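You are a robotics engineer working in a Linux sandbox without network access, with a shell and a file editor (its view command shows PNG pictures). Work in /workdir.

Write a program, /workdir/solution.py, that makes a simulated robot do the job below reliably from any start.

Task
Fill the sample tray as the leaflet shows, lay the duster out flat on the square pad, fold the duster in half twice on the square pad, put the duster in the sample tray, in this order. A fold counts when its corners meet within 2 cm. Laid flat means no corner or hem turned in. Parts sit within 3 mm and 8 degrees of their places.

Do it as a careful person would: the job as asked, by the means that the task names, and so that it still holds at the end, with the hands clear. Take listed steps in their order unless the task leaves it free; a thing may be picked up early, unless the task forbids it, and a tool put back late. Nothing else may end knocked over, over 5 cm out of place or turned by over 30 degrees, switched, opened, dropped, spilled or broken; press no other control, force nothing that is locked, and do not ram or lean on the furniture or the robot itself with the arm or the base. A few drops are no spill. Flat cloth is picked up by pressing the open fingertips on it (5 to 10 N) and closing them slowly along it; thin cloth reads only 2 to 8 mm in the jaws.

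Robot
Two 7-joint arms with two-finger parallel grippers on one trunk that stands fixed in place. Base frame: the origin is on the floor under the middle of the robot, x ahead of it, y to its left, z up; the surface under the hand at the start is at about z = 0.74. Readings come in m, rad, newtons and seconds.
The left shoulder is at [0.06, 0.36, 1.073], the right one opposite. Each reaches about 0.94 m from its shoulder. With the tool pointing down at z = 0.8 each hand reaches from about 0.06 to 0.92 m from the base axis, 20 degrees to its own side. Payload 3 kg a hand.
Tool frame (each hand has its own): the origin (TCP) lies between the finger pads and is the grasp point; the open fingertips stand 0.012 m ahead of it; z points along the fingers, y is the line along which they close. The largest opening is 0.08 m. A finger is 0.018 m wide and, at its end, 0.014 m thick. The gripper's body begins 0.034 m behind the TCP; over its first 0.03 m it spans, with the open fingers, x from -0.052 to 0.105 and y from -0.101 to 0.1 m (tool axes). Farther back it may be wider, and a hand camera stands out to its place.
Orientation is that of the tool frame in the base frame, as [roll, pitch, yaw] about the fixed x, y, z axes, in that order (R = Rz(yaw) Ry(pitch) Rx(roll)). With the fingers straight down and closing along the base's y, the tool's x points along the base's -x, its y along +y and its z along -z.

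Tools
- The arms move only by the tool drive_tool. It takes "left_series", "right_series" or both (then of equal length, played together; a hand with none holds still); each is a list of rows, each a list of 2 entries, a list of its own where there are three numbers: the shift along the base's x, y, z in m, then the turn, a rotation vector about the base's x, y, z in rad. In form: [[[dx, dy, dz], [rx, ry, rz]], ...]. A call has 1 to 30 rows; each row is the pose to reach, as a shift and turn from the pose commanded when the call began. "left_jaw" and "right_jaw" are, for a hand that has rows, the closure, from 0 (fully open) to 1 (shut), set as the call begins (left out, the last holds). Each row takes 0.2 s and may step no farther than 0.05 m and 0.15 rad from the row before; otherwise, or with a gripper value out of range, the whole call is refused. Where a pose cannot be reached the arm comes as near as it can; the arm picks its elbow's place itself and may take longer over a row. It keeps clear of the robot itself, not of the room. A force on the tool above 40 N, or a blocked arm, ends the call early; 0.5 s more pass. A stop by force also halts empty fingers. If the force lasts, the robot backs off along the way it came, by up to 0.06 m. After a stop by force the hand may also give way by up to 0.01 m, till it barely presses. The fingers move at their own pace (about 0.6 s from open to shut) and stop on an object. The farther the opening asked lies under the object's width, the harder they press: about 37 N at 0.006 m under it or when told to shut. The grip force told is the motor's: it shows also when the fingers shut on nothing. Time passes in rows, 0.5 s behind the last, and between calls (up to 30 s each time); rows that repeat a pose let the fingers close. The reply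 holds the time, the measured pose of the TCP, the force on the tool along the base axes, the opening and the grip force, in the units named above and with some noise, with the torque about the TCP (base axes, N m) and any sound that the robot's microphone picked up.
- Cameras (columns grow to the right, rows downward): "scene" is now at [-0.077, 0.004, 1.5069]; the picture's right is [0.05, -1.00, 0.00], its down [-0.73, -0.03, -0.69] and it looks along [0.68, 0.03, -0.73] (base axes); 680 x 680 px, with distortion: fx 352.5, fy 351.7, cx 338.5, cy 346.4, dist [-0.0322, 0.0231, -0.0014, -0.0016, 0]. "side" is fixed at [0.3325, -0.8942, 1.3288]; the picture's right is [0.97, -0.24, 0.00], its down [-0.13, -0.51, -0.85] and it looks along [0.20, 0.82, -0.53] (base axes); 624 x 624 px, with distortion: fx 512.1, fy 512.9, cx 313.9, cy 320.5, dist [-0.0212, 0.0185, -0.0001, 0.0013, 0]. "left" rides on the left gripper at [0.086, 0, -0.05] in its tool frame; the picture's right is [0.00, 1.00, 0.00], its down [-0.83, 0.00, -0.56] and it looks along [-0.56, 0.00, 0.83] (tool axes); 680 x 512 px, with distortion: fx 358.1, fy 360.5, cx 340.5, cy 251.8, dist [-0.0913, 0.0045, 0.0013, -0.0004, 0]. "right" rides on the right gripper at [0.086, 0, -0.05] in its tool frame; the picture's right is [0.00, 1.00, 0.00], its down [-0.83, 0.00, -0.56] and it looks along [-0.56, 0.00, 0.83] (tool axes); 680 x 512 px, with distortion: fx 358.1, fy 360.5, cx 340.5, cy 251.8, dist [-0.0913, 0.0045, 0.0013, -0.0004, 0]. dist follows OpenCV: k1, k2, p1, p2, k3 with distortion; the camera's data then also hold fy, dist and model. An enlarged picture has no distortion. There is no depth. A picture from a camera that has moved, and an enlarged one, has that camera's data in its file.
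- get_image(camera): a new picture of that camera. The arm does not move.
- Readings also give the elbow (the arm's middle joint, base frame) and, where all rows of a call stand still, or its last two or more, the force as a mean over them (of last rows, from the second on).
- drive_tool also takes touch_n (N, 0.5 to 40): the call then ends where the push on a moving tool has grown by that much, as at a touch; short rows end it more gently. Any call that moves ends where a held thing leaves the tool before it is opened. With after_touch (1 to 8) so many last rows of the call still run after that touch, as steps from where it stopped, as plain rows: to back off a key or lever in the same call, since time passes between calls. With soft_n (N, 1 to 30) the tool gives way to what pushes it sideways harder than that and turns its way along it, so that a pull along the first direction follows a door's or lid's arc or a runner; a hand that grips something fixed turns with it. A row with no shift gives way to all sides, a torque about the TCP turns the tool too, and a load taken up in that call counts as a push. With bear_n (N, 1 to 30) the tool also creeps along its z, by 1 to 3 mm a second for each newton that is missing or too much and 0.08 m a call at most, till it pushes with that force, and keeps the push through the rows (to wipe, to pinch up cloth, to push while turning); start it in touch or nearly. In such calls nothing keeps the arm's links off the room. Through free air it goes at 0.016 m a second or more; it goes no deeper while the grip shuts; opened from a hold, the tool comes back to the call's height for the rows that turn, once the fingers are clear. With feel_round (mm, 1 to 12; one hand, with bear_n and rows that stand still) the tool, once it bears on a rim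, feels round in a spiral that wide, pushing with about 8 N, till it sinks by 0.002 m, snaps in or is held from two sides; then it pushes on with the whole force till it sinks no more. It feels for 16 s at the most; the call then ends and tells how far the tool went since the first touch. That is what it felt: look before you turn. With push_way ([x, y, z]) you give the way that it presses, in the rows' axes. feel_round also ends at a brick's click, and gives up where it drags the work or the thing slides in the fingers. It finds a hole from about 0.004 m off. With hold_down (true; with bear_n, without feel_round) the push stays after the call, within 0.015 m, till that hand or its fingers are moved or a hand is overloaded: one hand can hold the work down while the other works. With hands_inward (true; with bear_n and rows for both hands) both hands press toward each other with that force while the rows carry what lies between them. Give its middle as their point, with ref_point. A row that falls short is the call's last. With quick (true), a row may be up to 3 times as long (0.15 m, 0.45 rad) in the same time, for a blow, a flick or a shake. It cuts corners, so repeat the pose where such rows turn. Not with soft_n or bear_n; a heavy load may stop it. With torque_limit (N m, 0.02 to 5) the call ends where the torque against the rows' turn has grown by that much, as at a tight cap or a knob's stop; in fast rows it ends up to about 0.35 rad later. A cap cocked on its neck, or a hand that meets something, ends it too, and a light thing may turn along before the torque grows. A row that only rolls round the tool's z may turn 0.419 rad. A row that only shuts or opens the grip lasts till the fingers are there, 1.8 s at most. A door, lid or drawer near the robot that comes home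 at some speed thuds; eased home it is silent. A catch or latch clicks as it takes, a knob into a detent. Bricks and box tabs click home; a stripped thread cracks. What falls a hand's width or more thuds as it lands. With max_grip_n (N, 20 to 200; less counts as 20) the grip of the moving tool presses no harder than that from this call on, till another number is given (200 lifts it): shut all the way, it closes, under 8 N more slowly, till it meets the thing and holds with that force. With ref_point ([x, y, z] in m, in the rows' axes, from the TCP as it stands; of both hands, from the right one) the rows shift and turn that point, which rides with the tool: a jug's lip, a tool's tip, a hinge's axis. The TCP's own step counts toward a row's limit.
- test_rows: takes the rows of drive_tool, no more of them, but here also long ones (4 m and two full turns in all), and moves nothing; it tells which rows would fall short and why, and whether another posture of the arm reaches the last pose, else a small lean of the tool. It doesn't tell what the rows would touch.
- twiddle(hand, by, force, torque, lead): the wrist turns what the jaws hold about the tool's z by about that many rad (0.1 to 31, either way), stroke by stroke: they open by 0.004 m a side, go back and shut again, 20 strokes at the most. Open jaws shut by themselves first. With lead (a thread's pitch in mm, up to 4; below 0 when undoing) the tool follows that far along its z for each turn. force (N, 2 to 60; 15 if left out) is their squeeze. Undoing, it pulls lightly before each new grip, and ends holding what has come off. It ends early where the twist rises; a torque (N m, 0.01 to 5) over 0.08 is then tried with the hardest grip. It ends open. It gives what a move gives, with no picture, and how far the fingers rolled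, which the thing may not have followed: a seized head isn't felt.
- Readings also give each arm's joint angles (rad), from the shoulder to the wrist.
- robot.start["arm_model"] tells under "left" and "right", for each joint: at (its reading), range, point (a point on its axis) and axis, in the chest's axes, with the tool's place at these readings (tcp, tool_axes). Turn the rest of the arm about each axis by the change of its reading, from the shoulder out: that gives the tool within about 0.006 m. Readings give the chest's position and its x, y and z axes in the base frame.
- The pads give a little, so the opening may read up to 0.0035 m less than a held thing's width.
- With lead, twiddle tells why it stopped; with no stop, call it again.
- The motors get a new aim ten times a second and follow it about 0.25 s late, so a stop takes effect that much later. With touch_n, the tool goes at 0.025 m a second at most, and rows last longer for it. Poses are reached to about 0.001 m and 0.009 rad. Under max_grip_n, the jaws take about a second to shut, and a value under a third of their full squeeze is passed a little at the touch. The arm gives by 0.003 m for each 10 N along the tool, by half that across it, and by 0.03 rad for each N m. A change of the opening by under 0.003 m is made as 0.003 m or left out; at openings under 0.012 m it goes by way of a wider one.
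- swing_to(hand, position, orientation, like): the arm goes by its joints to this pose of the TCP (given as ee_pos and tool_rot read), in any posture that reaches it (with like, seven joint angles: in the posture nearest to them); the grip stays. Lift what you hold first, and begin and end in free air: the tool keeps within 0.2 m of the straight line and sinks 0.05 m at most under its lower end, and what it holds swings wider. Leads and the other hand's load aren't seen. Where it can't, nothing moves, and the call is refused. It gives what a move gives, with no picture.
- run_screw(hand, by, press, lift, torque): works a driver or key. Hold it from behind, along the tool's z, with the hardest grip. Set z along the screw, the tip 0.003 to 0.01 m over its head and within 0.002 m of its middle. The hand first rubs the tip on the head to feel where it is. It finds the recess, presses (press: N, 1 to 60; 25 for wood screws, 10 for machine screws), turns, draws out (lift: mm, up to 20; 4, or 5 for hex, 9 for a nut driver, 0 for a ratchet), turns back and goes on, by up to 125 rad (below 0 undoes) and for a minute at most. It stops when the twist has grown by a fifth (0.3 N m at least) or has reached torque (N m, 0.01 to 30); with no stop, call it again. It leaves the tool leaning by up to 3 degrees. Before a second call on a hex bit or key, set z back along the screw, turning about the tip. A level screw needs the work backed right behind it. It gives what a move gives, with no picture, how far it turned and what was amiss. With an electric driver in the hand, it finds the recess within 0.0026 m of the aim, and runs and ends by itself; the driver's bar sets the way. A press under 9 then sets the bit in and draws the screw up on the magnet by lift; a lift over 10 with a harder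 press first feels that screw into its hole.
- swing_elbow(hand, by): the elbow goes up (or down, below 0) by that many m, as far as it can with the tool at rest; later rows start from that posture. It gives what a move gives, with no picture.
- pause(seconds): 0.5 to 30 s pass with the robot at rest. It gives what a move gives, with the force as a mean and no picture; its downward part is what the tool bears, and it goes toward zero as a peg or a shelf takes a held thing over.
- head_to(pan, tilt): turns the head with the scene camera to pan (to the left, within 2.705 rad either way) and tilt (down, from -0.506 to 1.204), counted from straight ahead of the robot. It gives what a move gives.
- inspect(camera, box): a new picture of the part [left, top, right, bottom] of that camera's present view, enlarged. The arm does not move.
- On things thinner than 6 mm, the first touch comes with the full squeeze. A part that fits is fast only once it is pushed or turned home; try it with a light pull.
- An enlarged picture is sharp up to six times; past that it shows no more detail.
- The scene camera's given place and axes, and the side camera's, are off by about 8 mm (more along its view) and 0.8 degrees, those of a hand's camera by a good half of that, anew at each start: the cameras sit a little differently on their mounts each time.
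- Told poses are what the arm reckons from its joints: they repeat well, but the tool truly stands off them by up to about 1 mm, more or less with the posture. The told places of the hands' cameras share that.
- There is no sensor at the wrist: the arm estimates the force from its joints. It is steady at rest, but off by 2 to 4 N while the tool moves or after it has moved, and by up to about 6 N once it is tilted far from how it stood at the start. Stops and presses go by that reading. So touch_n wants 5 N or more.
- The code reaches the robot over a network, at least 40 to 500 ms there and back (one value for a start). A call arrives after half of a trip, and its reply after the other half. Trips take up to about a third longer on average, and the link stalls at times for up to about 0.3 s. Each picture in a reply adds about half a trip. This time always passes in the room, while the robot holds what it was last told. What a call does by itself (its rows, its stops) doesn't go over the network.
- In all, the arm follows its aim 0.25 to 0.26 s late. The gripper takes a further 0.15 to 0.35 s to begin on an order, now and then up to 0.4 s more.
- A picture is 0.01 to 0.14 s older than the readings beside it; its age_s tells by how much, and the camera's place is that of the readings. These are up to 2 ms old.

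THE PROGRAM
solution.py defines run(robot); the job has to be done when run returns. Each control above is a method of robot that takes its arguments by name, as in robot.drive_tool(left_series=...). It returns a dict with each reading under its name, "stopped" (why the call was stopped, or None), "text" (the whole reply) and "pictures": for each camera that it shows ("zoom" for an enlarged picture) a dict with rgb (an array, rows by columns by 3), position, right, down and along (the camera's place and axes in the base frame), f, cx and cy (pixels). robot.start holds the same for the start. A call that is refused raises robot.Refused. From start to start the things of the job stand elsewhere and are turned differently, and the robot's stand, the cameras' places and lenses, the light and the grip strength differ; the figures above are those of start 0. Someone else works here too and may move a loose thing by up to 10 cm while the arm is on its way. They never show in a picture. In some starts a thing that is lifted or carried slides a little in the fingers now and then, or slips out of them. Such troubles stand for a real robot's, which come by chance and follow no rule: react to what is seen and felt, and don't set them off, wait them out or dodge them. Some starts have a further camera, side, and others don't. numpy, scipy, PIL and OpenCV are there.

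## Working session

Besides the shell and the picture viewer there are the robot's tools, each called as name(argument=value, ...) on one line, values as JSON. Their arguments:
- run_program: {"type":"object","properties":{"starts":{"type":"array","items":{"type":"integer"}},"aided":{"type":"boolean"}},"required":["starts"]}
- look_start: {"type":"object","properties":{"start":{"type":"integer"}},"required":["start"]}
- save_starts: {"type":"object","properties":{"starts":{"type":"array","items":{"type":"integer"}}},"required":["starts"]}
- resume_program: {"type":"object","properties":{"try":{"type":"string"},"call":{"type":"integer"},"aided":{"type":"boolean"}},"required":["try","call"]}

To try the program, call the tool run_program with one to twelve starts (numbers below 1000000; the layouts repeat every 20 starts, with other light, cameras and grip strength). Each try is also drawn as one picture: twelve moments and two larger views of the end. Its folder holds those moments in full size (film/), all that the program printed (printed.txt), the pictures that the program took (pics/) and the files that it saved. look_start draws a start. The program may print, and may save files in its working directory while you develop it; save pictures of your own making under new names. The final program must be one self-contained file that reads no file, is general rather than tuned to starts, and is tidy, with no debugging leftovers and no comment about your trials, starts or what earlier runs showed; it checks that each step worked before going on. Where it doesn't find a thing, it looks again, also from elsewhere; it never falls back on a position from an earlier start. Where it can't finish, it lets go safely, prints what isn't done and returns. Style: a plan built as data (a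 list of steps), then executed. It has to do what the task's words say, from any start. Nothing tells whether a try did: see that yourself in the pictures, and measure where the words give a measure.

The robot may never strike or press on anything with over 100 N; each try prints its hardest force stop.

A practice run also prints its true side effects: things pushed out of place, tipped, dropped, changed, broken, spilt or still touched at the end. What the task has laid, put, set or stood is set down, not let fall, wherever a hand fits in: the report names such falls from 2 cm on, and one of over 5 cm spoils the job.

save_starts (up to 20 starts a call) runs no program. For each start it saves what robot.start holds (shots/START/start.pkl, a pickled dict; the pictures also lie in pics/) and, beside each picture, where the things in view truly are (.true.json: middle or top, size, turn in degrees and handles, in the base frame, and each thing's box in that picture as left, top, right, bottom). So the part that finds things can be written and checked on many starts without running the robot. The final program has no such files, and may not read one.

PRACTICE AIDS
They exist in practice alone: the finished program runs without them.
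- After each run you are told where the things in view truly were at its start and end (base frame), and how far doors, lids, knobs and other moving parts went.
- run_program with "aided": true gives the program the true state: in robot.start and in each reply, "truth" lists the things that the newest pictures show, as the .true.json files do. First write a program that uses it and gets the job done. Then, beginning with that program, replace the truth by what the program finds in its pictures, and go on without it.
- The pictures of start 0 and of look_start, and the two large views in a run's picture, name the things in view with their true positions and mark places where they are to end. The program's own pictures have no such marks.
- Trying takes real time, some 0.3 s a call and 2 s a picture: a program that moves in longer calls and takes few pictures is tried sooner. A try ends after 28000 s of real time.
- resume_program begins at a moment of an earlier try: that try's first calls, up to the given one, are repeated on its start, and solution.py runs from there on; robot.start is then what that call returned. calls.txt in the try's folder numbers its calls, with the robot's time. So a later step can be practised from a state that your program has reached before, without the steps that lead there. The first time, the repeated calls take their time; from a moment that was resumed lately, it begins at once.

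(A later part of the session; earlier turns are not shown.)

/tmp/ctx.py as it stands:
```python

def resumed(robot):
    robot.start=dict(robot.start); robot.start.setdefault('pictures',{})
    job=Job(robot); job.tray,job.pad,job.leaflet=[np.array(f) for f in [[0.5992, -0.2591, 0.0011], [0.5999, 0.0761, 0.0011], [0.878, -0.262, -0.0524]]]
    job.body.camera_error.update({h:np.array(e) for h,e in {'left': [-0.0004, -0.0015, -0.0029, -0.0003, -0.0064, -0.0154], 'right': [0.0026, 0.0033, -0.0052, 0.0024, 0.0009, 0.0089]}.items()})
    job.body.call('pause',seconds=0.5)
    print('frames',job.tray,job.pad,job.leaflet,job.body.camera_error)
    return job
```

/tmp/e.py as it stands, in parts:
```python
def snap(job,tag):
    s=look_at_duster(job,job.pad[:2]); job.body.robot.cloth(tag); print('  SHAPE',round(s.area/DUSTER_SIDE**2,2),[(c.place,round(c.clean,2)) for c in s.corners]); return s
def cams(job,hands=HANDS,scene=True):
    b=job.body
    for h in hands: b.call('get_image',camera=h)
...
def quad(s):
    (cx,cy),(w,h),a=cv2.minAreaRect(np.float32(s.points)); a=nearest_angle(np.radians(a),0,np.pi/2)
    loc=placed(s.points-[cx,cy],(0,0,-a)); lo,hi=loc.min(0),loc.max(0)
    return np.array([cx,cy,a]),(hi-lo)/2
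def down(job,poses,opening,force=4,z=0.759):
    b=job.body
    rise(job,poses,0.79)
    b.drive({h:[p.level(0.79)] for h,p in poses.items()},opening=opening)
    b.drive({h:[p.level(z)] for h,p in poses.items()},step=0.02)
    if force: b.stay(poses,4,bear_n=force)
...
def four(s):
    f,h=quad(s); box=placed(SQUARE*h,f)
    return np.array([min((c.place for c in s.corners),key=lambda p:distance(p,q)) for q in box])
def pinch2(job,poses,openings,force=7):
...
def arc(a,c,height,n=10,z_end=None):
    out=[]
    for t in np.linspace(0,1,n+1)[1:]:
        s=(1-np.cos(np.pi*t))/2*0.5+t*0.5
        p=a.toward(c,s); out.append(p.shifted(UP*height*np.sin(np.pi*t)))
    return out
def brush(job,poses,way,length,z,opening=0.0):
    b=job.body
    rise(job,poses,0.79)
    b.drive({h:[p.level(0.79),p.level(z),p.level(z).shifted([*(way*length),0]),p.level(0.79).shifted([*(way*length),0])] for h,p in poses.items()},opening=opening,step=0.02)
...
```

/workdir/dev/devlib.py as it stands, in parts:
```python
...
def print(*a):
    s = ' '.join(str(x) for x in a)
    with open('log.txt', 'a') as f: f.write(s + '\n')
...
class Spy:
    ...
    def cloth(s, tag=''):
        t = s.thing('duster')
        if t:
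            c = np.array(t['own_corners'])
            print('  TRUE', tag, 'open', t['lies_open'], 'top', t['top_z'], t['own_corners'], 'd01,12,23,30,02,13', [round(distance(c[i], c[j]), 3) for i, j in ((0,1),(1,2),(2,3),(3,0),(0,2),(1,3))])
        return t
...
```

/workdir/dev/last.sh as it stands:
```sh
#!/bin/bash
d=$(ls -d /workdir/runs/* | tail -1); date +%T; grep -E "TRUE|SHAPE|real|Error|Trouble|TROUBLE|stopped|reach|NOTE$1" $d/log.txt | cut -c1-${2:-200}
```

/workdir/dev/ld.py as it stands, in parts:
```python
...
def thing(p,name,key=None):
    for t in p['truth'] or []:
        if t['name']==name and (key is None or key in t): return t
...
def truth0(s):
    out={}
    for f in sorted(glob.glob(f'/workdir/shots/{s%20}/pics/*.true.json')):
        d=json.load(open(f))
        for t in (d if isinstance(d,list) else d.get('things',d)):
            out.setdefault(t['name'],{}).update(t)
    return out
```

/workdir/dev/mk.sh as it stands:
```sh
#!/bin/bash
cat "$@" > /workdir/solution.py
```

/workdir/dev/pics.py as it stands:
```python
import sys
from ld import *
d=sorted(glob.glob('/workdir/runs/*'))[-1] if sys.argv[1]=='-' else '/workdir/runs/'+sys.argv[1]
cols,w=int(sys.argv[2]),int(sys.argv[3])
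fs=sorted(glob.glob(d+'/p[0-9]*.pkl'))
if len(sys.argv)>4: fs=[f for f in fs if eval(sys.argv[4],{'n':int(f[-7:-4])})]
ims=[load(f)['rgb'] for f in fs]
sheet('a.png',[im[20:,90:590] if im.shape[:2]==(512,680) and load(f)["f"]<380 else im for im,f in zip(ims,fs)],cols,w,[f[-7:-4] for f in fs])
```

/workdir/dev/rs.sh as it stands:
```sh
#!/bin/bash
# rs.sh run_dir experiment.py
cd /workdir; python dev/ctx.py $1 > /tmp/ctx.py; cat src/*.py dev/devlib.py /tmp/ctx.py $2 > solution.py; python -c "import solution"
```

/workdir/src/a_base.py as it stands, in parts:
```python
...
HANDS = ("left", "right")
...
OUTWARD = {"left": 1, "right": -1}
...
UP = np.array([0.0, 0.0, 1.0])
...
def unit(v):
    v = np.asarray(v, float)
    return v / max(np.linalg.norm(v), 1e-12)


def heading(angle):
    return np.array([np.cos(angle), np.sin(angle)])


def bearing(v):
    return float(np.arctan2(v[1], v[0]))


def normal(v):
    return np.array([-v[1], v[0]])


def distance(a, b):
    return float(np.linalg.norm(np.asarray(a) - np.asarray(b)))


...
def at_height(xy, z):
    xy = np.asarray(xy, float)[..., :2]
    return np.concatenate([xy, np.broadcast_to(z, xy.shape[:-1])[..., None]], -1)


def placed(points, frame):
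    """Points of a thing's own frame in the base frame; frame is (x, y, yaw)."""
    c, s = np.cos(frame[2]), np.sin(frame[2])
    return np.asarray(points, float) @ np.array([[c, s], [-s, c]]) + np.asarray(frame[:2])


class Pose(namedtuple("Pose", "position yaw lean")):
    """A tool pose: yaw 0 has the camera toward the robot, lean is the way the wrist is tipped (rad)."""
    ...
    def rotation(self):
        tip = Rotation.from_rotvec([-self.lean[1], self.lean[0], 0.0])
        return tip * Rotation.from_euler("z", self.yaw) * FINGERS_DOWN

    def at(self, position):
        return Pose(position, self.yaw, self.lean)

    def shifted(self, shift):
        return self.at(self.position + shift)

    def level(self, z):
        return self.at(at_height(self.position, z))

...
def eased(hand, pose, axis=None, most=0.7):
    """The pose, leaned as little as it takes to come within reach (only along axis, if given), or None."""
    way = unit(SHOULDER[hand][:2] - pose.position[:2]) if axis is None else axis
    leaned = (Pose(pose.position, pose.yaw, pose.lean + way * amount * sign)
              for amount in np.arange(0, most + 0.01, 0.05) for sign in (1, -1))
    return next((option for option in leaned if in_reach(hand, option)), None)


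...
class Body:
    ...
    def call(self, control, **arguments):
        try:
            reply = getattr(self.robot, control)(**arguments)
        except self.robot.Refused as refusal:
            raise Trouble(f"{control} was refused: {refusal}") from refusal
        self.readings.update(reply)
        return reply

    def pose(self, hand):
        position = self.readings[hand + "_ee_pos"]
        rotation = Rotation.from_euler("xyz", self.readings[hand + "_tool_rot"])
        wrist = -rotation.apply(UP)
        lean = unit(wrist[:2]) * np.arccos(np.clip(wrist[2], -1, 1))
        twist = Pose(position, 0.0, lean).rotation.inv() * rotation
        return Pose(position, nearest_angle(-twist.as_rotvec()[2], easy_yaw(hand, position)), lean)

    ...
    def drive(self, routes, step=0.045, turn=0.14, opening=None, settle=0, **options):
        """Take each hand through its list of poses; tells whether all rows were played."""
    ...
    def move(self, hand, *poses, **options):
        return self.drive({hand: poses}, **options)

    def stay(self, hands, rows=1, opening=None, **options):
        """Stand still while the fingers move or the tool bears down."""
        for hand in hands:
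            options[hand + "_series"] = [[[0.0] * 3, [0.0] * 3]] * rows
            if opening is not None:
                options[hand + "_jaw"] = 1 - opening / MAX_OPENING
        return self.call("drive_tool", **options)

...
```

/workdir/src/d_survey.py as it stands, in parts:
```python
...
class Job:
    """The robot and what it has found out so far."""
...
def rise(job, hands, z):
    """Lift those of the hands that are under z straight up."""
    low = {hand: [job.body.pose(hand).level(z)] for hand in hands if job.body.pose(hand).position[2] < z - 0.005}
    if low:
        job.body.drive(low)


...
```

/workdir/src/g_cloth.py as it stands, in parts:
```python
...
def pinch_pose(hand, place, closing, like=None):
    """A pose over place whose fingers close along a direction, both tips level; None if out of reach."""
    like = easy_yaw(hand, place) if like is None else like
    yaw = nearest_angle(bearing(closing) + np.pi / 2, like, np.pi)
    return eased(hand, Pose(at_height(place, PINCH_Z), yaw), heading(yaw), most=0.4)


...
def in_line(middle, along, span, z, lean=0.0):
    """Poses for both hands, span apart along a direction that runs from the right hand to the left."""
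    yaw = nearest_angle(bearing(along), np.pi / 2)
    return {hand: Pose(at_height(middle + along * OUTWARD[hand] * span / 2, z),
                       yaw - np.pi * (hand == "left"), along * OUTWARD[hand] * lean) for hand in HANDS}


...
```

View /workdir/view/a.png

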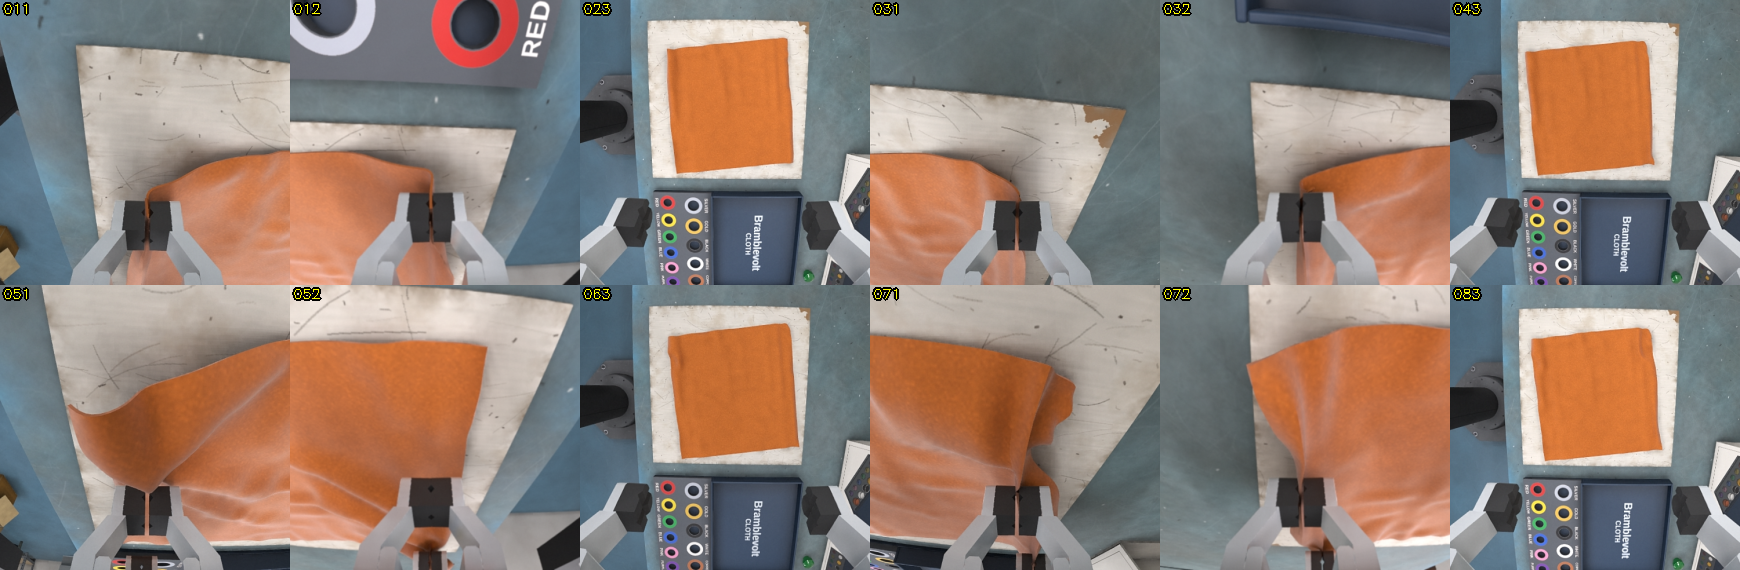

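```bash
cd /workdir; cat > dev/e7.py <<'EOF'
@dev
def run(robot):
    job=resumed(robot); b=job.body
    s=snap(job,'start'); C=four(s)
    src={'right':C[0],'left':C[3]}; dst={'right':C[1],'left':C[2]}
    Y=unit(C[3]-C[0]); X=-normal(Y)
    O={'left':0.028,'right':0.028}
    P={k:pinch_pose(k,src[k]+X*0.007-Y*OUTWARD[k]*0.012,X,-OUTWARD[k]*np.pi/2) for k in HANDS}
    pinch2(job,P,O); robot.cloth('pinched')
    Q={k:eased(k,P[k].at(at_height(dst[k]-X*0.008-Y*OUTWARD[k]*0.012,0.763))) for k in HANDS}
    b.drive({k:arc(b.pose(k),Q[k],0.075) for k in HANDS},settle=1); robot.cloth('placed'); cams(job)
    b.stay(HANDS,2,opening=0.02); rise(job,HANDS,0.80); robot.cloth('released'); cams(job)
    s=snap(job,'a')
    B={k:Q[k].shifted([*(-X*0.045-Y*OUTWARD[k]*0.003),0]) for k in HANDS}
    brush(job,B,X,0.07,0.762); robot.cloth('brushed')
    s=snap(job,'b')
EOF
cat dev/x.py dev/e7.py > /tmp/e.py; dev/rs.sh 007_start8 /tmp/e.py
```

```text
(no output)
```

resume_program(try="016_start8", call=144, aided=true)

```text
start 8: the program ran to its end; ended at 300 s after 28 calls; force stops 0; side effects: none; picture: runs/019_start8/film.png
truly, at the start (base frame, m): gold sample reflector middle [0.54, -0.456, 0.754], turned 112.0 degrees; white sample reflector middle [0.571, -0.535, 0.754], turned -15.0 degrees; silver sample reflector middle [0.784, -0.476, 0.754], turned -99.0 degrees; brown sample reflector middle [0.46, -0.578, 0.754], turned -107.0 degrees; black sample reflector middle [0.72, -0.457, 0.754], turned 15.0 degrees; blue sample lens middle [0.507, -0.512, 0.751], turned -179.0 degrees; pink sample lens middle [0.472, -0.462, 0.751], turned 83.0 degrees; red sample lens middle [0.664, -0.521, 0.751], turned -85.0 degrees; purple sample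 lens middle [0.657, -0.47, 0.751], turned 98.0 degrees; yellow sample lens middle [0.811, -0.596, 0.751], turned 148.0 degrees; green sample lens middle [0.809, -0.351, 0.751], turned -125.0 degrees; duster middle [0.607, 0.392, 0.755], its own corners [[0.565, 0.457, 0.741], [0.535, 0.386, 0.741], [0.658, 0.295, 0.742], [0.633, 0.411, 0.758]], 37% lying open; square pad top [0.6, 0.075, 0.742], turned -90.0 degrees; sample tray top [0.667, -0.26, 0.745], turned -90.0 degrees; sample tray middle [0.6, -0.26, 0.754], turned -90.0 degrees
truly, at the end (base frame, m): gold sample reflector middle [0.54, -0.456, 0.754], turned 112.0 degrees; white sample reflector middle [0.571, -0.535, 0.754], turned -15.0 degrees; silver sample reflector middle [0.784, -0.476, 0.754], turned -99.0 degrees; brown sample reflector middle [0.46, -0.578, 0.754], turned -107.0 degrees; black sample reflector middle [0.72, -0.457, 0.754], turned 15.0 degrees; blue sample lens middle [0.507, -0.512, 0.751], turned -179.0 degrees; pink sample lens middle [0.472, -0.462, 0.751], turned 83.0 degrees; red sample lens middle [0.664, -0.521, 0.751], turned -85.0 degrees; purple sample lens middle [0.657, -0.47, 0.751], turned 98.0 degrees; yellow sample lens middle [0.811, -0.596, 0.751], turned 148.0 degrees; green sample lens middle [0.809, -0.351, 0.751], turned -125.0 degrees; duster middle [0.661, 0.068, 0.745], its own corners [[0.721, -0.061, 0.743], [0.704, 0.202, 0.743], [0.717, 0.206, 0.754], [0.743, -0.059, 0.743]], 52% lying open; square pad top [0.6, 0.075, 0.742], turned -90.0 degrees; sample tray top [0.667, -0.26, 0.745], turned -90.0 degrees; sample tray middle [0.6, -0.26, 0.754], turned -90.0 degrees
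```

```bash
cd /workdir; dev/last.sh "" 200 | grep -v SHAPE; cd dev; python pics.py - 4 400 "n>12"
```

```text
19:34:42
  TRUE start open 0.98 top 0.751 [[0.731, -0.06, 0.743], [0.712, 0.2, 0.743], [0.456, 0.186, 0.743], [0.472, -0.081, 0.749]] d01,12,23,30,02,13 [0.261, 0.256, 0.268, 0.26, 0.369, 0.37]
  TRUE pinched open 0.95 top 0.764 [[0.721, -0.061, 0.743], [0.699, 0.2, 0.743], [0.463, 0.186, 0.752], [0.478, -0.078, 0.764]] d01,12,23,30,02,13 [0.262, 0.237, 0.265, 0.244, 0.357, 0.356]
  TRUE placed open 0.48 top 0.763 [[0.721, -0.062, 0.743], [0.705, 0.201, 0.743], [0.702, 0.205, 0.751], [0.724, -0.059, 0.763]] d01,12,23,30,02,13 [0.263, 0.009, 0.265, 0.02, 0.268, 0.261]
  TRUE released open 0.52 top 0.764 [[0.72, -0.061, 0.743], [0.703, 0.202, 0.743], [0.711, 0.205, 0.754], [0.742, -0.059, 0.743]] d01,12,23,30,02,13 [0.264, 0.014, 0.266, 0.022, 0.266, 0.264]
  TRUE a open 0.52 top 0.764 [[0.72, -0.061, 0.743], [0.703, 0.202, 0.743], [0.711, 0.205, 0.754], [0.742, -0.059, 0.743]] d01,12,23,30,02,13 [0.264, 0.014, 0.266, 0.022, 0.266, 0.264]
  TRUE brushed open 0.52 top 0.764 [[0.721, -0.061, 0.743], [0.704, 0.202, 0.743], [0.717, 0.206, 0.754], [0.743, -0.059, 0.743]] d01,12,23,30,02,13 [0.264, 0.017, 0.266, 0.022, 0.267, 0.264]
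  TRUE b open 0.52 top 0.764 [[0.721, -0.061, 0.743], [0.704, 0.202, 0.743], [0.717, 0.206, 0.754], [0.743, -0.059, 0.743]] d01,12,23,30,02,13 [0.264, 0.017, 0.266, 0.022, 0.267, 0.264]
real 102.76442885398865
```

View /workdir/view/a.png

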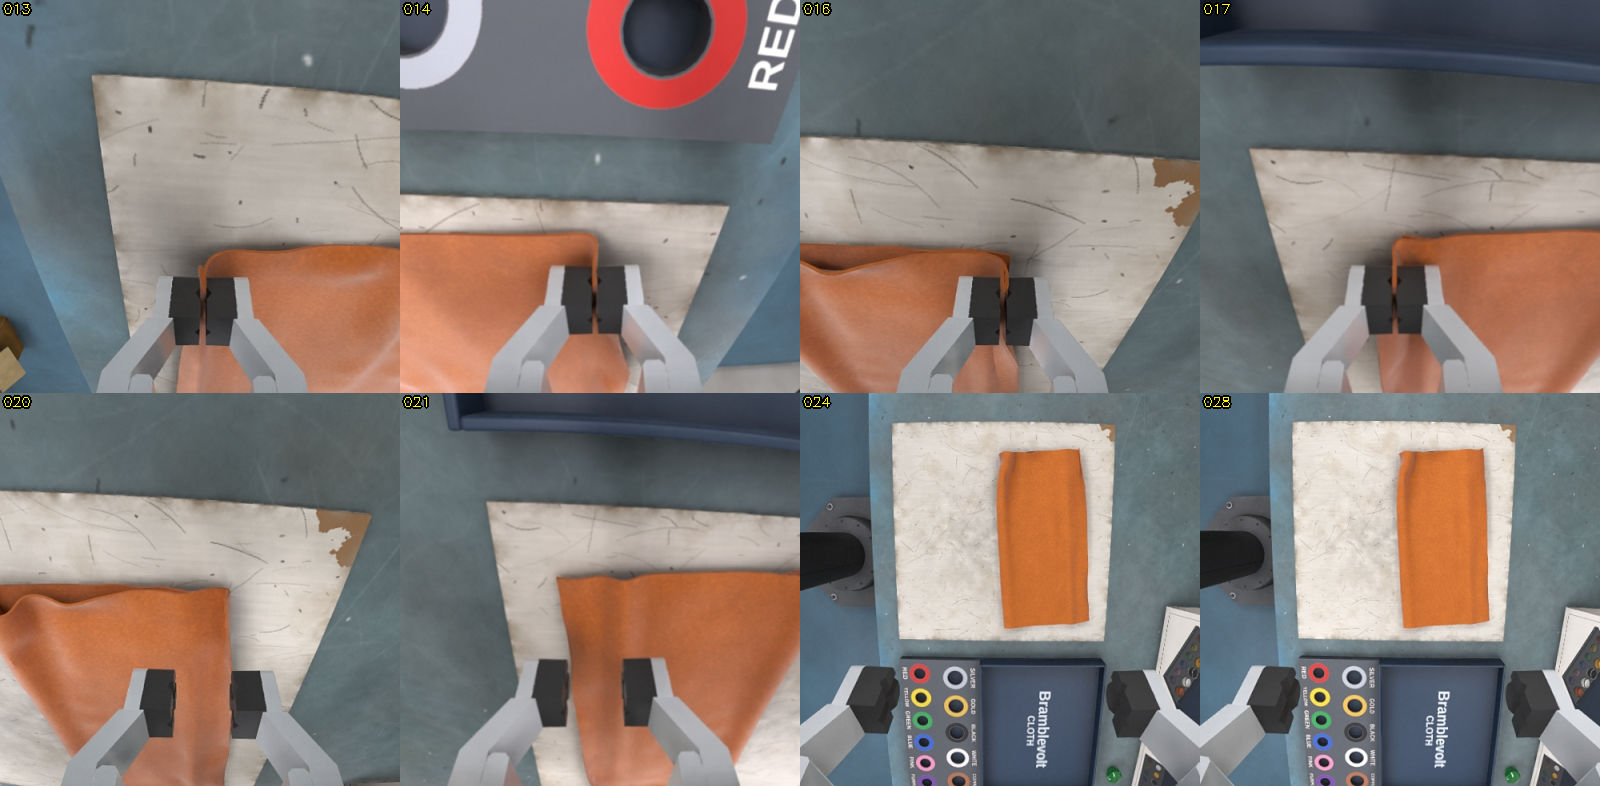

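```bash
cd /workdir; cat >> dev/x.py <<'EOF'
def meet(robot,tag):
    t=robot.thing('duster'); c=np.array(t['own_corners']); print('  TRUE',tag,t['lies_open'],t['top_z'],t['own_corners'],'box',t['corners'],[round(distance(c[i],c[j]),3) for i in range(4) for j in range(i)])
def pinch1(job,poses,o,force=7,pics=True):
    b=job.body
    rise(job,poses,0.80)
    b.drive({h:[p.level(0.80)] for h,p in poses.items()},opening=o)
    b.drive({h:[p.level(0.761)] for h,p in poses.items()},step=0.02)
    b.stay(poses,4,bear_n=force)
    b.stay(poses,2,opening=0.0,bear_n=force)
    b.drive({h:[b.pose(h).shifted(UP*0.012)] for h in poses},step=0.006,opening=0.0)
    if pics: cams(job,poses)
EOF
cat > dev/e7.py <<'EOF'
@dev
def run(robot):
    job=resumed(robot); b=job.body
    s=snap(job,'start'); C=four(s)
    src={'right':C[0],'left':C[3]}; dst={'right':C[1],'left':C[2]}
    Y=unit(C[3]-C[0]); X=-normal(Y)
    P={k:pinch_pose(k,src[k]+X*0.007-Y*OUTWARD[k]*0.012,X,-OUTWARD[k]*np.pi/2) for k in HANDS}
    pinch1(job,P,0.028,pics=False); robot.cloth('pinched')
    Q={k:eased(k,P[k].at(at_height(dst[k]-X*0.027-Y*OUTWARD[k]*0.012,0.763))) for k in HANDS}
    A={k:arc(b.pose(k),Q[k],0.075) for k in HANDS}
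    b.drive({k:A[k][:7] for k in HANDS},settle=1); cams(job)
    b.drive({k:A[k][7:] for k in HANDS},settle=1); robot.cloth('placed')
    b.stay(HANDS,2,opening=0.03); rise(job,HANDS,0.80); robot.cloth('released')
    s=snap(job,'a'); C=four(s)
    X=unit(C[1]-C[0]+C[2]-C[3]); Y=normal(X)
    p=pinch_pose('left',(C[2]+C[3])/2-Y*0.007,Y,0.0)
    pinch1(job,{'left':p},0.028); robot.cloth('pinched2')
    q=eased('left',p.at(at_height((C[0]+C[1])/2+Y*0.027,0.766)))
    A=arc(b.pose('left'),q,0.075)
    b.move('left',*A[:4]); cams(job,['left']); b.call('get_image',camera='scene')
    b.move('left',*A[4:7]); cams(job,['left'])
    b.move('left',*A[7:]); cams(job,['left']); meet(robot,'placed2')
    b.stay(['left'],2,opening=0.03); rise(job,HANDS,0.80); cams(job,['left']); meet(robot,'released2')
    s=snap(job,'b')
EOF
cat dev/x.py dev/e7.py > /tmp/e.py; dev/rs.sh 007_start8 /tmp/e.py
```

```text
(no output)
```

resume_program(try="016_start8", call=144, aided=true)

```text
start 8: the program ran to its end; ended at 306 s after 36 calls; force stops 0; side effects: none; picture: runs/020_start8/film.png
truly, at the start (base frame, m): gold sample reflector middle [0.54, -0.456, 0.754], turned 112.0 degrees; white sample reflector middle [0.571, -0.535, 0.754], turned -15.0 degrees; silver sample reflector middle [0.784, -0.476, 0.754], turned -99.0 degrees; brown sample reflector middle [0.46, -0.578, 0.754], turned -107.0 degrees; black sample reflector middle [0.72, -0.457, 0.754], turned 15.0 degrees; blue sample lens middle [0.507, -0.512, 0.751], turned -179.0 degrees; pink sample lens middle [0.472, -0.462, 0.751], turned 83.0 degrees; red sample lens middle [0.664, -0.521, 0.751], turned -85.0 degrees; purple sample lens middle [0.657, -0.47, 0.751], turned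 98.0 degrees; yellow sample lens middle [0.811, -0.596, 0.751], turned 148.0 degrees; green sample lens middle [0.809, -0.351, 0.751], turned -125.0 degrees; duster middle [0.607, 0.392, 0.755], its own corners [[0.565, 0.457, 0.741], [0.535, 0.386, 0.741], [0.658, 0.295, 0.742], [0.633, 0.411, 0.758]], 37% lying open; square pad top [0.6, 0.075, 0.742], turned -90.0 degrees; sample tray top [0.667, -0.26, 0.745], turned -90.0 degrees; sample tray middle [0.6, -0.26, 0.754], turned -90.0 degrees
truly, at the end (base frame, m): gold sample reflector middle [0.54, -0.456, 0.754], turned 112.0 degrees; white sample reflector middle [0.571, -0.535, 0.754], turned -15.0 degrees; silver sample reflector middle [0.784, -0.476, 0.754], turned -99.0 degrees; brown sample reflector middle [0.46, -0.578, 0.754], turned -107.0 degrees; black sample reflector middle [0.72, -0.457, 0.754], turned 15.0 degrees; blue sample lens middle [0.507, -0.512, 0.751], turned -179.0 degrees; pink sample lens middle [0.472, -0.462, 0.751], turned 83.0 degrees; red sample lens middle [0.664, -0.521, 0.751], turned -85.0 degrees; purple sample lens middle [0.657, -0.47, 0.751], turned 98.0 degrees; yellow sample lens middle [0.811, -0.596, 0.751], turned 148.0 degrees; green sample lens middle [0.809, -0.351, 0.751], turned -125.0 degrees; duster middle [0.661, 0.023, 0.749], its own corners [[0.718, -0.054, 0.743], [0.752, 0.071, 0.743], [0.697, -0.058, 0.751], [0.722, -0.047, 0.746]], 31% lying open; square pad top [0.6, 0.075, 0.742], turned -90.0 degrees; sample tray top [0.667, -0.26, 0.745], turned -90.0 degrees; sample tray middle [0.6, -0.26, 0.754], turned -90.0 degrees
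```

```bash
cd /workdir; dev/last.sh "" 290 | grep -v SHAPE; cd dev; python pics.py - 5 380 "n>4"
```

```text
19:37:42
  TRUE start open 0.98 top 0.751 [[0.731, -0.06, 0.743], [0.712, 0.2, 0.743], [0.456, 0.186, 0.743], [0.472, -0.081, 0.749]] d01,12,23,30,02,13 [0.261, 0.256, 0.268, 0.26, 0.369, 0.37]
  TRUE pinched open 0.95 top 0.765 [[0.72, -0.064, 0.743], [0.702, 0.197, 0.743], [0.462, 0.186, 0.752], [0.478, -0.08, 0.765]] d01,12,23,30,02,13 [0.262, 0.24, 0.267, 0.244, 0.359, 0.357]
  TRUE placed open 0.49 top 0.763 [[0.722, -0.064, 0.743], [0.706, 0.196, 0.743], [0.682, 0.205, 0.75], [0.705, -0.059, 0.763]] d01,12,23,30,02,13 [0.26, 0.027, 0.265, 0.027, 0.272, 0.256]
  TRUE released open 0.49 top 0.759 [[0.719, -0.065, 0.743], [0.706, 0.197, 0.743], [0.682, 0.205, 0.758], [0.725, -0.058, 0.747]] d01,12,23,30,02,13 [0.262, 0.029, 0.267, 0.01, 0.273, 0.256]
  TRUE a open 0.49 top 0.759 [[0.719, -0.065, 0.743], [0.706, 0.197, 0.743], [0.682, 0.205, 0.758], [0.725, -0.058, 0.747]] d01,12,23,30,02,13 [0.262, 0.029, 0.267, 0.01, 0.273, 0.256]
  TRUE pinched2 open 0.49 top 0.769 [[0.717, -0.054, 0.743], [0.704, 0.208, 0.743], [0.679, 0.216, 0.763], [0.722, -0.047, 0.747]] d01,12,23,30,02,13 [0.262, 0.033, 0.267, 0.009, 0.273, 0.256]
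  TRUE placed2 0.31 0.776 [[0.717, -0.054, 0.743], [0.753, 0.071, 0.744], [0.682, -0.026, 0.769], [0.722, -0.047, 0.747]] box [[0.583, 0.066, 0.753], [0.598, -0.06, 0.756], [0.717, -0.054, 0.743], [0.706, 0.123, 0.751]] [0.13, 0.052, 0.123, 0.009, 0.122, 0.05]
  TRUE released2 0.31 0.771 [[0.718, -0.054, 0.743], [0.752, 0.071, 0.743], [0.697, -0.058, 0.751], [0.722, -0.047, 0.746]] box [[0.582, 0.071, 0.748], [0.598, -0.06, 0.756], [0.718, -0.054, 0.743], [0.707, 0.125, 0.752]] [0.13, 0.023, 0.14, 0.009, 0.122, 0.028]
  TRUE b open 0.31 top 0.771 [[0.718, -0.054, 0.743], [0.752, 0.071, 0.743], [0.697, -0.058, 0.751], [0.722, -0.047, 0.746]] d01,12,23,30,02,13 [0.13, 0.14, 0.028, 0.009, 0.023, 0.122]
real 109.28570055961609
```

View /workdir/view/a.png

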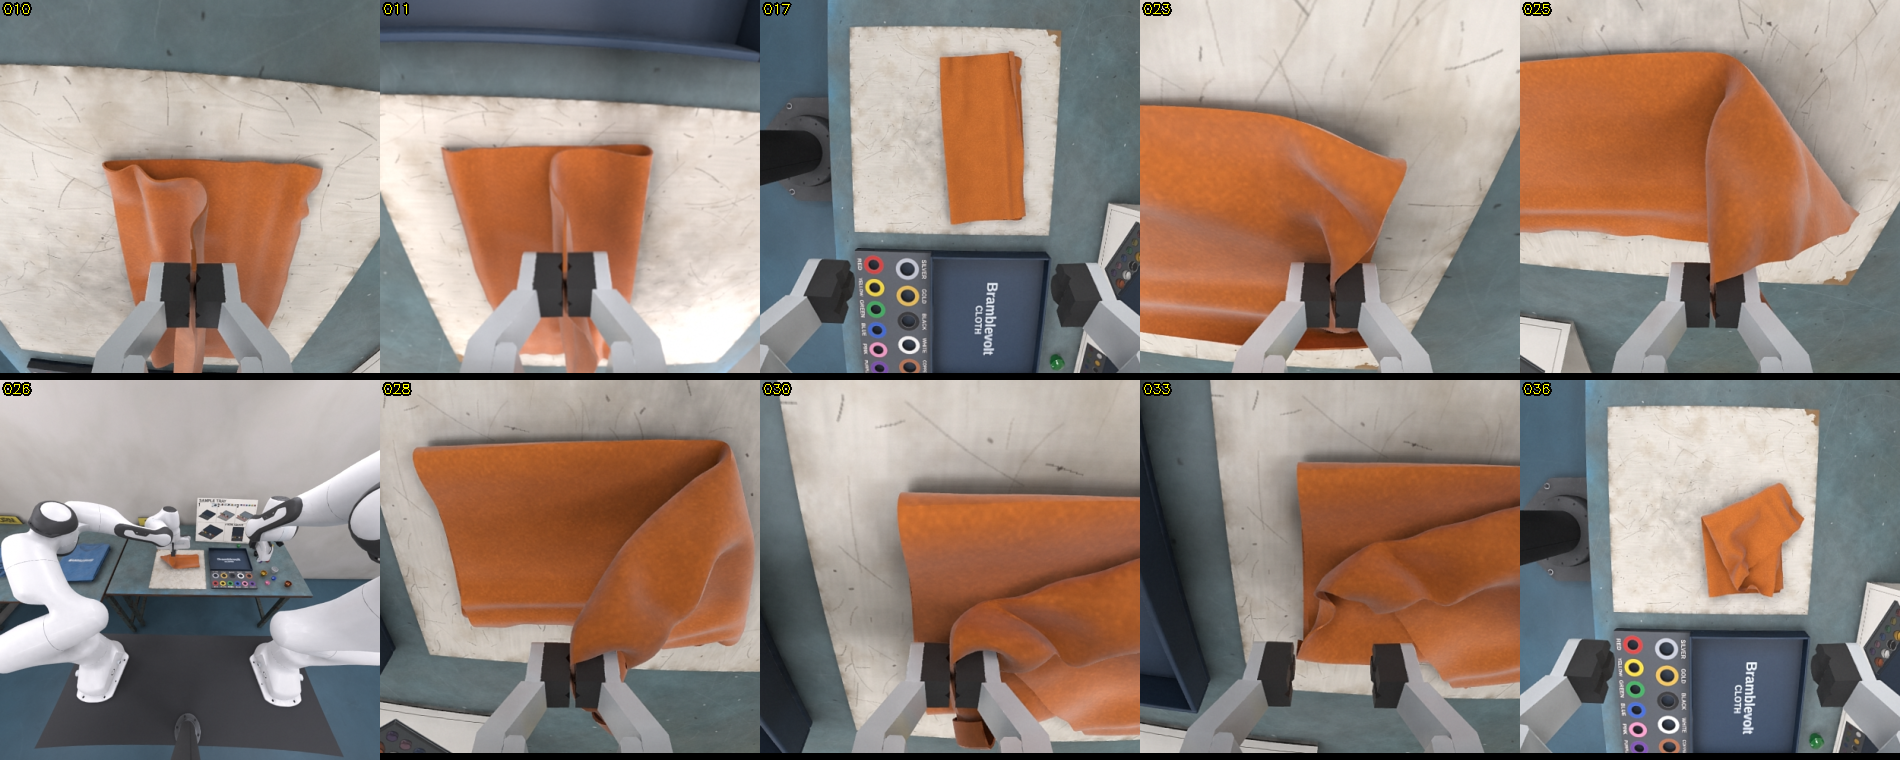

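```bash
cd /workdir; grep -E "bear_n" runs/020_start8/log.txt | cut -c1-200; grep -E "\[1[34]\]" runs/016_start8/log.txt | cut -c150-900; cat dev/geo2.py | head -50; cd dev; python -c "
from ld import *
for s in range(20):
    t=truth0(s); print(s,t['square pad']['top'][:2],end='; ')
"
```

```text
   [6] t=263.6 drive_tool {'bear_n': 7} Lx4 [0.4639, 0.1732, 0.7562] F[-1.0, 0.5, 7.6] o=0.0279/0.0 Rx4 [0.4783, -0.0686, 0.7559] F[-0.7, 0.3, 7.4] o=0.0278/0.1 stops so far: 1
   [7] t=265.1 drive_tool {'bear_n': 7, 'left_jaw': 1.0, 'right_jaw': 1.0} Lx2 [0.4638, 0.1733, 0.7562] F[2.0, 0.0, 5.9] o=0.0022/26.3 Rx2 [0.4784, -0.0675, 0.7574] F[-0.7, 1.6, 8.3] o=0.0029/25.6 sto
   [20] t=287.0 drive_tool {'bear_n': 7} Lx4 [0.6391, 0.1909, 0.7563] F[-2.4, 1.0, 6.1] o=0.0279/0.0 stops so far: 1
   [21] t=288.6 drive_tool {'bear_n': 7, 'left_jaw': 1.0} Lx2 [0.6398, 0.1893, 0.7568] F[0.0, -1.2, 6.7] o=0.0022/26.3 stops so far: 1
168] F[-0.1, 1.6, -2.2] o=0.0796/0.0 stops so far: 1 stopped in row 4 (left hand): the arm was blocked (arm near the other arm); the commanded pose is now the measured one
.1 left hand out of reach, approached as far as the arm can: row 4 (row 4: the arm would meet the other arm; short by 0.015 m and 0.0 rad) stops so far: 1
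from ld import *
g=source('a','b'); globals().update(g)
R='/workdir/runs/005_start'
ims=[]
def draw(v,im,c,prof,k=2):
    a=np.linspace(0,2*np.pi,60)
    for r,z in prof:
        for p in v.project(at_height(c+heading(a).T*r,z)): cv2.circle(im,tuple(np.round((p+0.5)*k-0.5).astype(int)),1,(255,0,0),-1)
for s in (0,9,18):
    err,z,X=pickle.load(open(f'cal{s}.pkl','rb')); dz=z-0.752
    p=load(f'{R}{s}/p018.pkl'); v=View(p,err); t=np.array(thing(p,'white sample reflector')['centre'])
    c,_=find_circle(v,t,0.769+dz,0.019,0.005); c,r,q=fit_circle(v,c,0.769+dz,0.019,0.0006)
    print('rim',c-t[:2],r,q)
    # stem: edge along the side that faces the camera
    d=bearing(v.position[:2]-c); n=heading(d+np.linspace(-1,1,21)).T
    e,_=edge_points(v,c+n*0.0115,n,0.74+dz,0.002); print(' stem',np.linalg.norm(e-c,axis=1)*1000)
    im=cv2.resize(v.rgb,None,fx=2,fy=2,interpolation=cv2.INTER_CUBIC); draw(v,im,c,[(0.019,0.769+dz),(0.0115,0.74+dz),(0.019,0.764+dz)]); ims.append(im[200:900,300:1050])
for s in (0,9,18):
    err,z,X=pickle.load(open(f'cal{s}.pkl','rb')); dz=z-0.752
    p=load(f'{R}{s}/p022.pkl'); v=View(p,err); t=np.array(thing(p,'green sample lens')['centre'])
    c,_=find_circle(v,t,0.758+dz,0.0135,0.005)
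    im=cv2.resize(v.rgb,None,fx=2,fy=2,interpolation=cv2.INTER_CUBIC); draw(v,im,c,[(0.0135,0.758+dz),(0.0085,0.74+dz),(0.0135,0.748+dz)]); ims.append(im[200:900,300:1050]); print(c-t[:2])
sheet('a.png',ims,3,600)
0 [0.6, 0.225]; 1 [0.5, 0.225]; 2 [0.55, 0.125]; 3 [0.6, 0.075]; 4 [0.6, 0.075]; 5 [0.45, 0.175]; 6 [0.5, 0.175]; 7 [0.65, 0.125]; 8 [0.6, 0.075]; 9 [0.5, 0.025]; 10 [0.45, 0.125]; 11 [0.6, -0.025]; 12 [0.5, 0.125]; 13 [0.6, 0.225]; 14 [0.6, 0.175]; 15 [0.45, 0.175]; 16 [0.55, 0.075]; 17 [0.55, 0.175]; 18 [0.6, 0.175]; 19 [0.5, 0.175]; 
```

```bash
cd /workdir; cat > dev/e8.py <<'EOF'
def tr(b,legs):
    k={}
    for h in legs[0]:
        o=b.pose(h); k[h+'_series']=[[(l[h].position-o.position).tolist(),(l[h].rotation*o.rotation.inv()).as_rotvec().tolist()] for l in legs]
    return b.robot._r.test_rows(**k)['text']
@dev
def run(robot):
    job=Job(robot); b=job.body
    b.drive({'left':[Pose([0.62,0.2,0.95],-np.pi/2)],'right':[Pose([0.45,-0.1,0.95],np.pi/2)]})
    b.drive({'left':[Pose([0.68,0.1,0.92],-np.pi+0.2)],'right':[Pose([0.40,0.0,0.92],0.2)]})
    for pad in [(0.6,0.225),(0.5,0.225),(0.65,0.125),(0.45,0.175),(0.45,0.125),(0.5,0.025),(0.6,-0.025),(0.6,0.175)]:
        for rot in (0,0.2):
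            legs=[]
            for y,z in ((0,0.88),(0.127,0.80),(0.127,0.757),(0.06,0.82),(-0.04,0.83),(-0.115,0.76)):
                leg={}
                for h in HANDS:
                    p=Pose(at_height(placed([OUTWARD[h]*0.121,y],(*pad,rot)),z),rot-np.pi*(h=='left'))
                    leg[h]=eased(h,p,heading(rot),0.45) or p
                legs.append(leg)
            print('NOTE',pad,rot,[round(np.linalg.norm(l[h].lean),2) for l in legs[2::3] for h in HANDS],tr(b,legs).replace('\n',' ')[:420])
EOF
dev/mk.sh src/*.py dev/devlib.py dev/e8.py
```

```text
(no output)
```

run_program(starts=[0], aided=true)

```text
start 0: the program ran to its end; ended at 7 s after 18 calls; force stops 0; side effects: none; picture: runs/021_start0/film.png
truly, at the start (base frame, m): gold sample reflector middle [0.425, -0.36, 0.754], turned -36.0 degrees; white sample reflector middle [0.524, -0.363, 0.754], turned -171.0 degrees; silver sample reflector middle [0.629, -0.297, 0.754], turned -92.0 degrees; brown sample reflector middle [0.779, -0.44, 0.754], turned -75.0 degrees; black sample reflector middle [0.79, -0.361, 0.754], turned -107.0 degrees; blue sample lens middle [0.816, -0.209, 0.751], turned 6.0 degrees; pink sample lens middle [0.667, -0.404, 0.751], turned 147.0 degrees; red sample lens middle [0.707, -0.334, 0.751], turned 170.0 degrees; purple sample lens middle [0.43, -0.474, 0.751], turned 30.0 degrees; yellow sample lens middle [0.508, -0.426, 0.751], turned 78.0 degrees; green sample lens middle [0.795, -0.297, 0.751], turned 84.0 degrees; duster middle [0.693, 0.518, 0.754], its own corners [[0.639, 0.593, 0.741], [0.629, 0.509, 0.741], [0.766, 0.445, 0.742], [0.812, 0.573, 0.741]], 36% lying open; square pad top [0.6, 0.225, 0.742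], turned -90.0 degrees; sample tray top [0.667, -0.11, 0.745], turned -90.0 degrees; sample tray middle [0.6, -0.11, 0.754], turned -90.0 degrees
truly, at the end (base frame, m): gold sample reflector middle [0.425, -0.36, 0.754], turned -36.0 degrees; white sample reflector middle [0.524, -0.363, 0.754], turned -171.0 degrees; silver sample reflector middle [0.629, -0.297, 0.754], turned -92.0 degrees; brown sample reflector middle [0.779, -0.44, 0.754], turned -75.0 degrees; black sample reflector middle [0.79, -0.361, 0.754], turned -107.0 degrees; blue sample lens middle [0.816, -0.209, 0.751], turned 6.0 degrees; pink sample lens middle [0.667, -0.404, 0.751], turned 147.0 degrees; red sample lens middle [0.707, -0.334, 0.751], turned 170.0 degrees; purple sample lens middle [0.43, -0.474, 0.751], turned 30.0 degrees; yellow sample lens middle [0.508, -0.426, 0.751], turned 78.0 degrees; green sample lens middle [0.795, -0.297, 0.751], turned 84.0 degrees; duster middle [0.693, 0.518, 0.754], its own corners [[0.639, 0.593, 0.741], [0.629, 0.509, 0.741], [0.766, 0.445, 0.742], [0.812, 0.573, 0.741]], 36% lying open; square pad top [0.6, 0.225, 0.742], turned -90.0 degrees; sample tray top [0.667, -0.11, 0.745], turned -90.0 degrees; sample tray middle [0.6, -0.11, 0.754], turned -90.0 degrees; sample tray leaflet middle [0.958, -0.135, 0.873], turned -86.0 degrees
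```

```bash
cd /workdir; dev/last.sh "" 420
```

```text
19:40:23
NOTE (0.6, 0.225) 0 [np.float64(0.0), np.float64(0.0), np.float64(0.0), np.float64(0.0)] right hand would fall short: row 2, 3 (row 2: the arm is stretched; short by 0.028 m and 0.0 rad; another posture of the arm reaches the last pose)
NOTE (0.6, 0.225) 0.2 [np.float64(0.0), np.float64(0.1), np.float64(0.0), np.float64(0.0)] every row is in reach
NOTE (0.5, 0.225) 0 [np.float64(0.0), np.float64(0.0), np.float64(0.0), np.float64(0.0)] every row is in reach
NOTE (0.5, 0.225) 0.2 [np.float64(0.0), np.float64(0.0), np.float64(0.0), np.float64(0.0)] every row is in reach
NOTE (0.65, 0.125) 0 [np.float64(0.0), np.float64(0.0), np.float64(0.05), np.float64(0.0)] every row is in reach
NOTE (0.65, 0.125) 0.2 [np.float64(0.0), np.float64(0.0), np.float64(0.15), np.float64(0.0)] every row is in reach
NOTE (0.45, 0.175) 0 [np.float64(0.0), np.float64(0.0), np.float64(0.0), np.float64(0.0)] every row is in reach
NOTE (0.45, 0.175) 0.2 [np.float64(0.0), np.float64(0.0), np.float64(0.0), np.float64(0.0)] every row is in reach
NOTE (0.45, 0.125) 0 [np.float64(0.0), np.float64(0.0), np.float64(0.0), np.float64(0.0)] every row is in reach
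NOTE (0.45, 0.125) 0.2 [np.float64(0.0), np.float64(0.0), np.float64(0.0), np.float64(0.0)] every row is in reach
NOTE (0.5, 0.025) 0 [np.float64(0.0), np.float64(0.0), np.float64(0.0), np.float64(0.0)] every row is in reach
NOTE (0.5, 0.025) 0.2 [np.float64(0.0), np.float64(0.0), np.float64(0.0), np.float64(0.0)] every row is in reach
NOTE (0.6, -0.025) 0 [np.float64(0.0), np.float64(0.0), np.float64(0.35), np.float64(0.0)] left hand would fall short: row 6 (row 6: the arm would meet the other arm; short by 0.041 m and 0.14 rad; another posture of the arm reaches the last pose)
NOTE (0.6, -0.025) 0.2 [np.float64(0.0), np.float64(0.0), np.float64(0.45), np.float64(0.0)] left hand would fall short: row 6 (row 6: the arm would meet the other arm; short by 0.016 m and 0.07 rad; another posture of the arm reaches the last pose)
NOTE (0.6, 0.175) 0 [np.float64(0.0), np.float64(0.0), np.float64(0.0), np.float64(0.0)] every row is in reach
NOTE (0.6, 0.175) 0.2 [np.float64(0.0), np.float64(0.0), np.float64(0.0), np.float64(0.0)] every row is in reach
real 15.671243906021118
```

```bash
cd /workdir; cat > dev/e7.py <<'EOF'
@dev
def run(robot):
    job=resumed(robot); b=job.body
    s=snap(job,'start'); C=four(s)
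    X=unit(C[1]-C[0]+C[2]-C[3]); Y=normal(X)
    B={k:Pose(at_height(c-X*0.055-Y*OUTWARD[k]*0.012,0.76),bearing(X)-OUTWARD[k]*np.pi/2) for k,c in (('left',C[2]),('right',C[1]))}
    brush(job,B,X,0.07,0.7605); meet(robot,'brushed')
    s=snap(job,'a'); f,h=quad(s); print('NOTE',f,h)
    span=2*h[1]-0.04
    P=in_line(f[:2],heading(f[2]+np.pi/2),span,0.759)
    down(job,P,0.08,force=4)
    goal=np.array([job.pad[0],job.pad[1]-0.05]); z={k:b.pose(k).position[2] for k in HANDS}
    legs=[in_line(f[:2]+(goal-f[:2])*t,heading((f[2]+np.pi/2)*(1-t)),span+0.003*min(1,t*4),0) for t in np.linspace(0,1,17)[1:]]
    b.drive({k:[l[k].level(z[k]) for l in legs] for k in HANDS},bear_n=4); cams(job); meet(robot,'turned')
    rise(job,HANDS,0.82)
    s=snap(job,'b'); C=four(s)
    X=unit(C[1]-C[0]+C[2]-C[3]); Y=normal(X)
    span=distance(C[0],C[3])-0.022
    P=in_line((C[0]+C[3])/2+X*0.026,Y,span,0.759,0.3)
    pinch1(job,P,0.030); meet(robot,'pinched2')
    Q=in_line((C[1]+C[2])/2-X*0.03,Y,span,0.768,0.3)
    A={k:arc(b.pose(k),Q[k],0.07) for k in HANDS}
    b.drive({k:A[k][:7] for k in HANDS},settle=1); cams(job)
    b.drive({k:A[k][7:] for k in HANDS},settle=1); meet(robot,'placed2')
    b.stay(HANDS,2,opening=0.04); rise(job,HANDS,0.80); cams(job); meet(robot,'released2')
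    s=snap(job,'c')
EOF
cat dev/x.py dev/e7.py > /tmp/e.py; dev/rs.sh 007_start8 /tmp/e.py
```

```text
(no output)
```

resume_program(try="020_start8", call=161, aided=true)

```text
start 8: the program ran to its end; ended at 340 s after 35 calls; force stops 0; side effects: none; picture: runs/022_start8/film.png
truly, at the start (base frame, m): gold sample reflector middle [0.54, -0.456, 0.754], turned 112.0 degrees; white sample reflector middle [0.571, -0.535, 0.754], turned -15.0 degrees; silver sample reflector middle [0.784, -0.476, 0.754], turned -99.0 degrees; brown sample reflector middle [0.46, -0.578, 0.754], turned -107.0 degrees; black sample reflector middle [0.72, -0.457, 0.754], turned 15.0 degrees; blue sample lens middle [0.507, -0.512, 0.751], turned -179.0 degrees; pink sample lens middle [0.472, -0.462, 0.751], turned 83.0 degrees; red sample lens middle [0.664, -0.521, 0.751], turned -85.0 degrees; purple sample lens middle [0.657, -0.47, 0.751], turned 98.0 degrees; yellow sample lens middle [0.811, -0.596, 0.751], turned 148.0 degrees; green sample lens middle [0.809, -0.351, 0.751], turned -125.0 degrees; duster middle [0.607, 0.392, 0.755], its own corners [[0.565, 0.457, 0.741], [0.535, 0.386, 0.741], [0.658, 0.295, 0.742], [0.633, 0.411, 0.758]], 37% lying open; square pad top [0.6, 0.075, 0.742], turned -90.0 degrees; sample tray top [0.667, -0.26, 0.745], turned -90.0 degrees; sample tray middle [0.6, -0.26, 0.754], turned -90.0 degrees
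truly, at the end (base frame, m): gold sample reflector middle [0.54, -0.456, 0.754], turned 112.0 degrees; white sample reflector middle [0.571, -0.535, 0.754], turned -15.0 degrees; silver sample reflector middle [0.784, -0.476, 0.754], turned -99.0 degrees; brown sample reflector middle [0.46, -0.578, 0.754], turned -107.0 degrees; black sample reflector middle [0.72, -0.457, 0.754], turned 15.0 degrees; blue sample lens middle [0.507, -0.512, 0.751], turned -179.0 degrees; pink sample lens middle [0.472, -0.462, 0.751], turned 83.0 degrees; red sample lens middle [0.664, -0.521, 0.751], turned -85.0 degrees; purple sample lens middle [0.657, -0.47, 0.751], turned 98.0 degrees; yellow sample lens middle [0.811, -0.596, 0.751], turned 148.0 degrees; green sample lens middle [0.809, -0.351, 0.751], turned -125.0 degrees; duster middle [0.664, 0.028, 0.749], its own corners [[0.612, 0.026, 0.759], [0.723, -0.023, 0.743], [0.722, -0.037, 0.755], [0.697, -0.029, 0.769]], 24% lying open; square pad top [0.6, 0.075, 0.742], turned -90.0 degrees; sample tray top [0.667, -0.26, 0.745], turned -90.0 degrees; sample tray middle [0.6, -0.26, 0.754], turned -90.0 degrees
```

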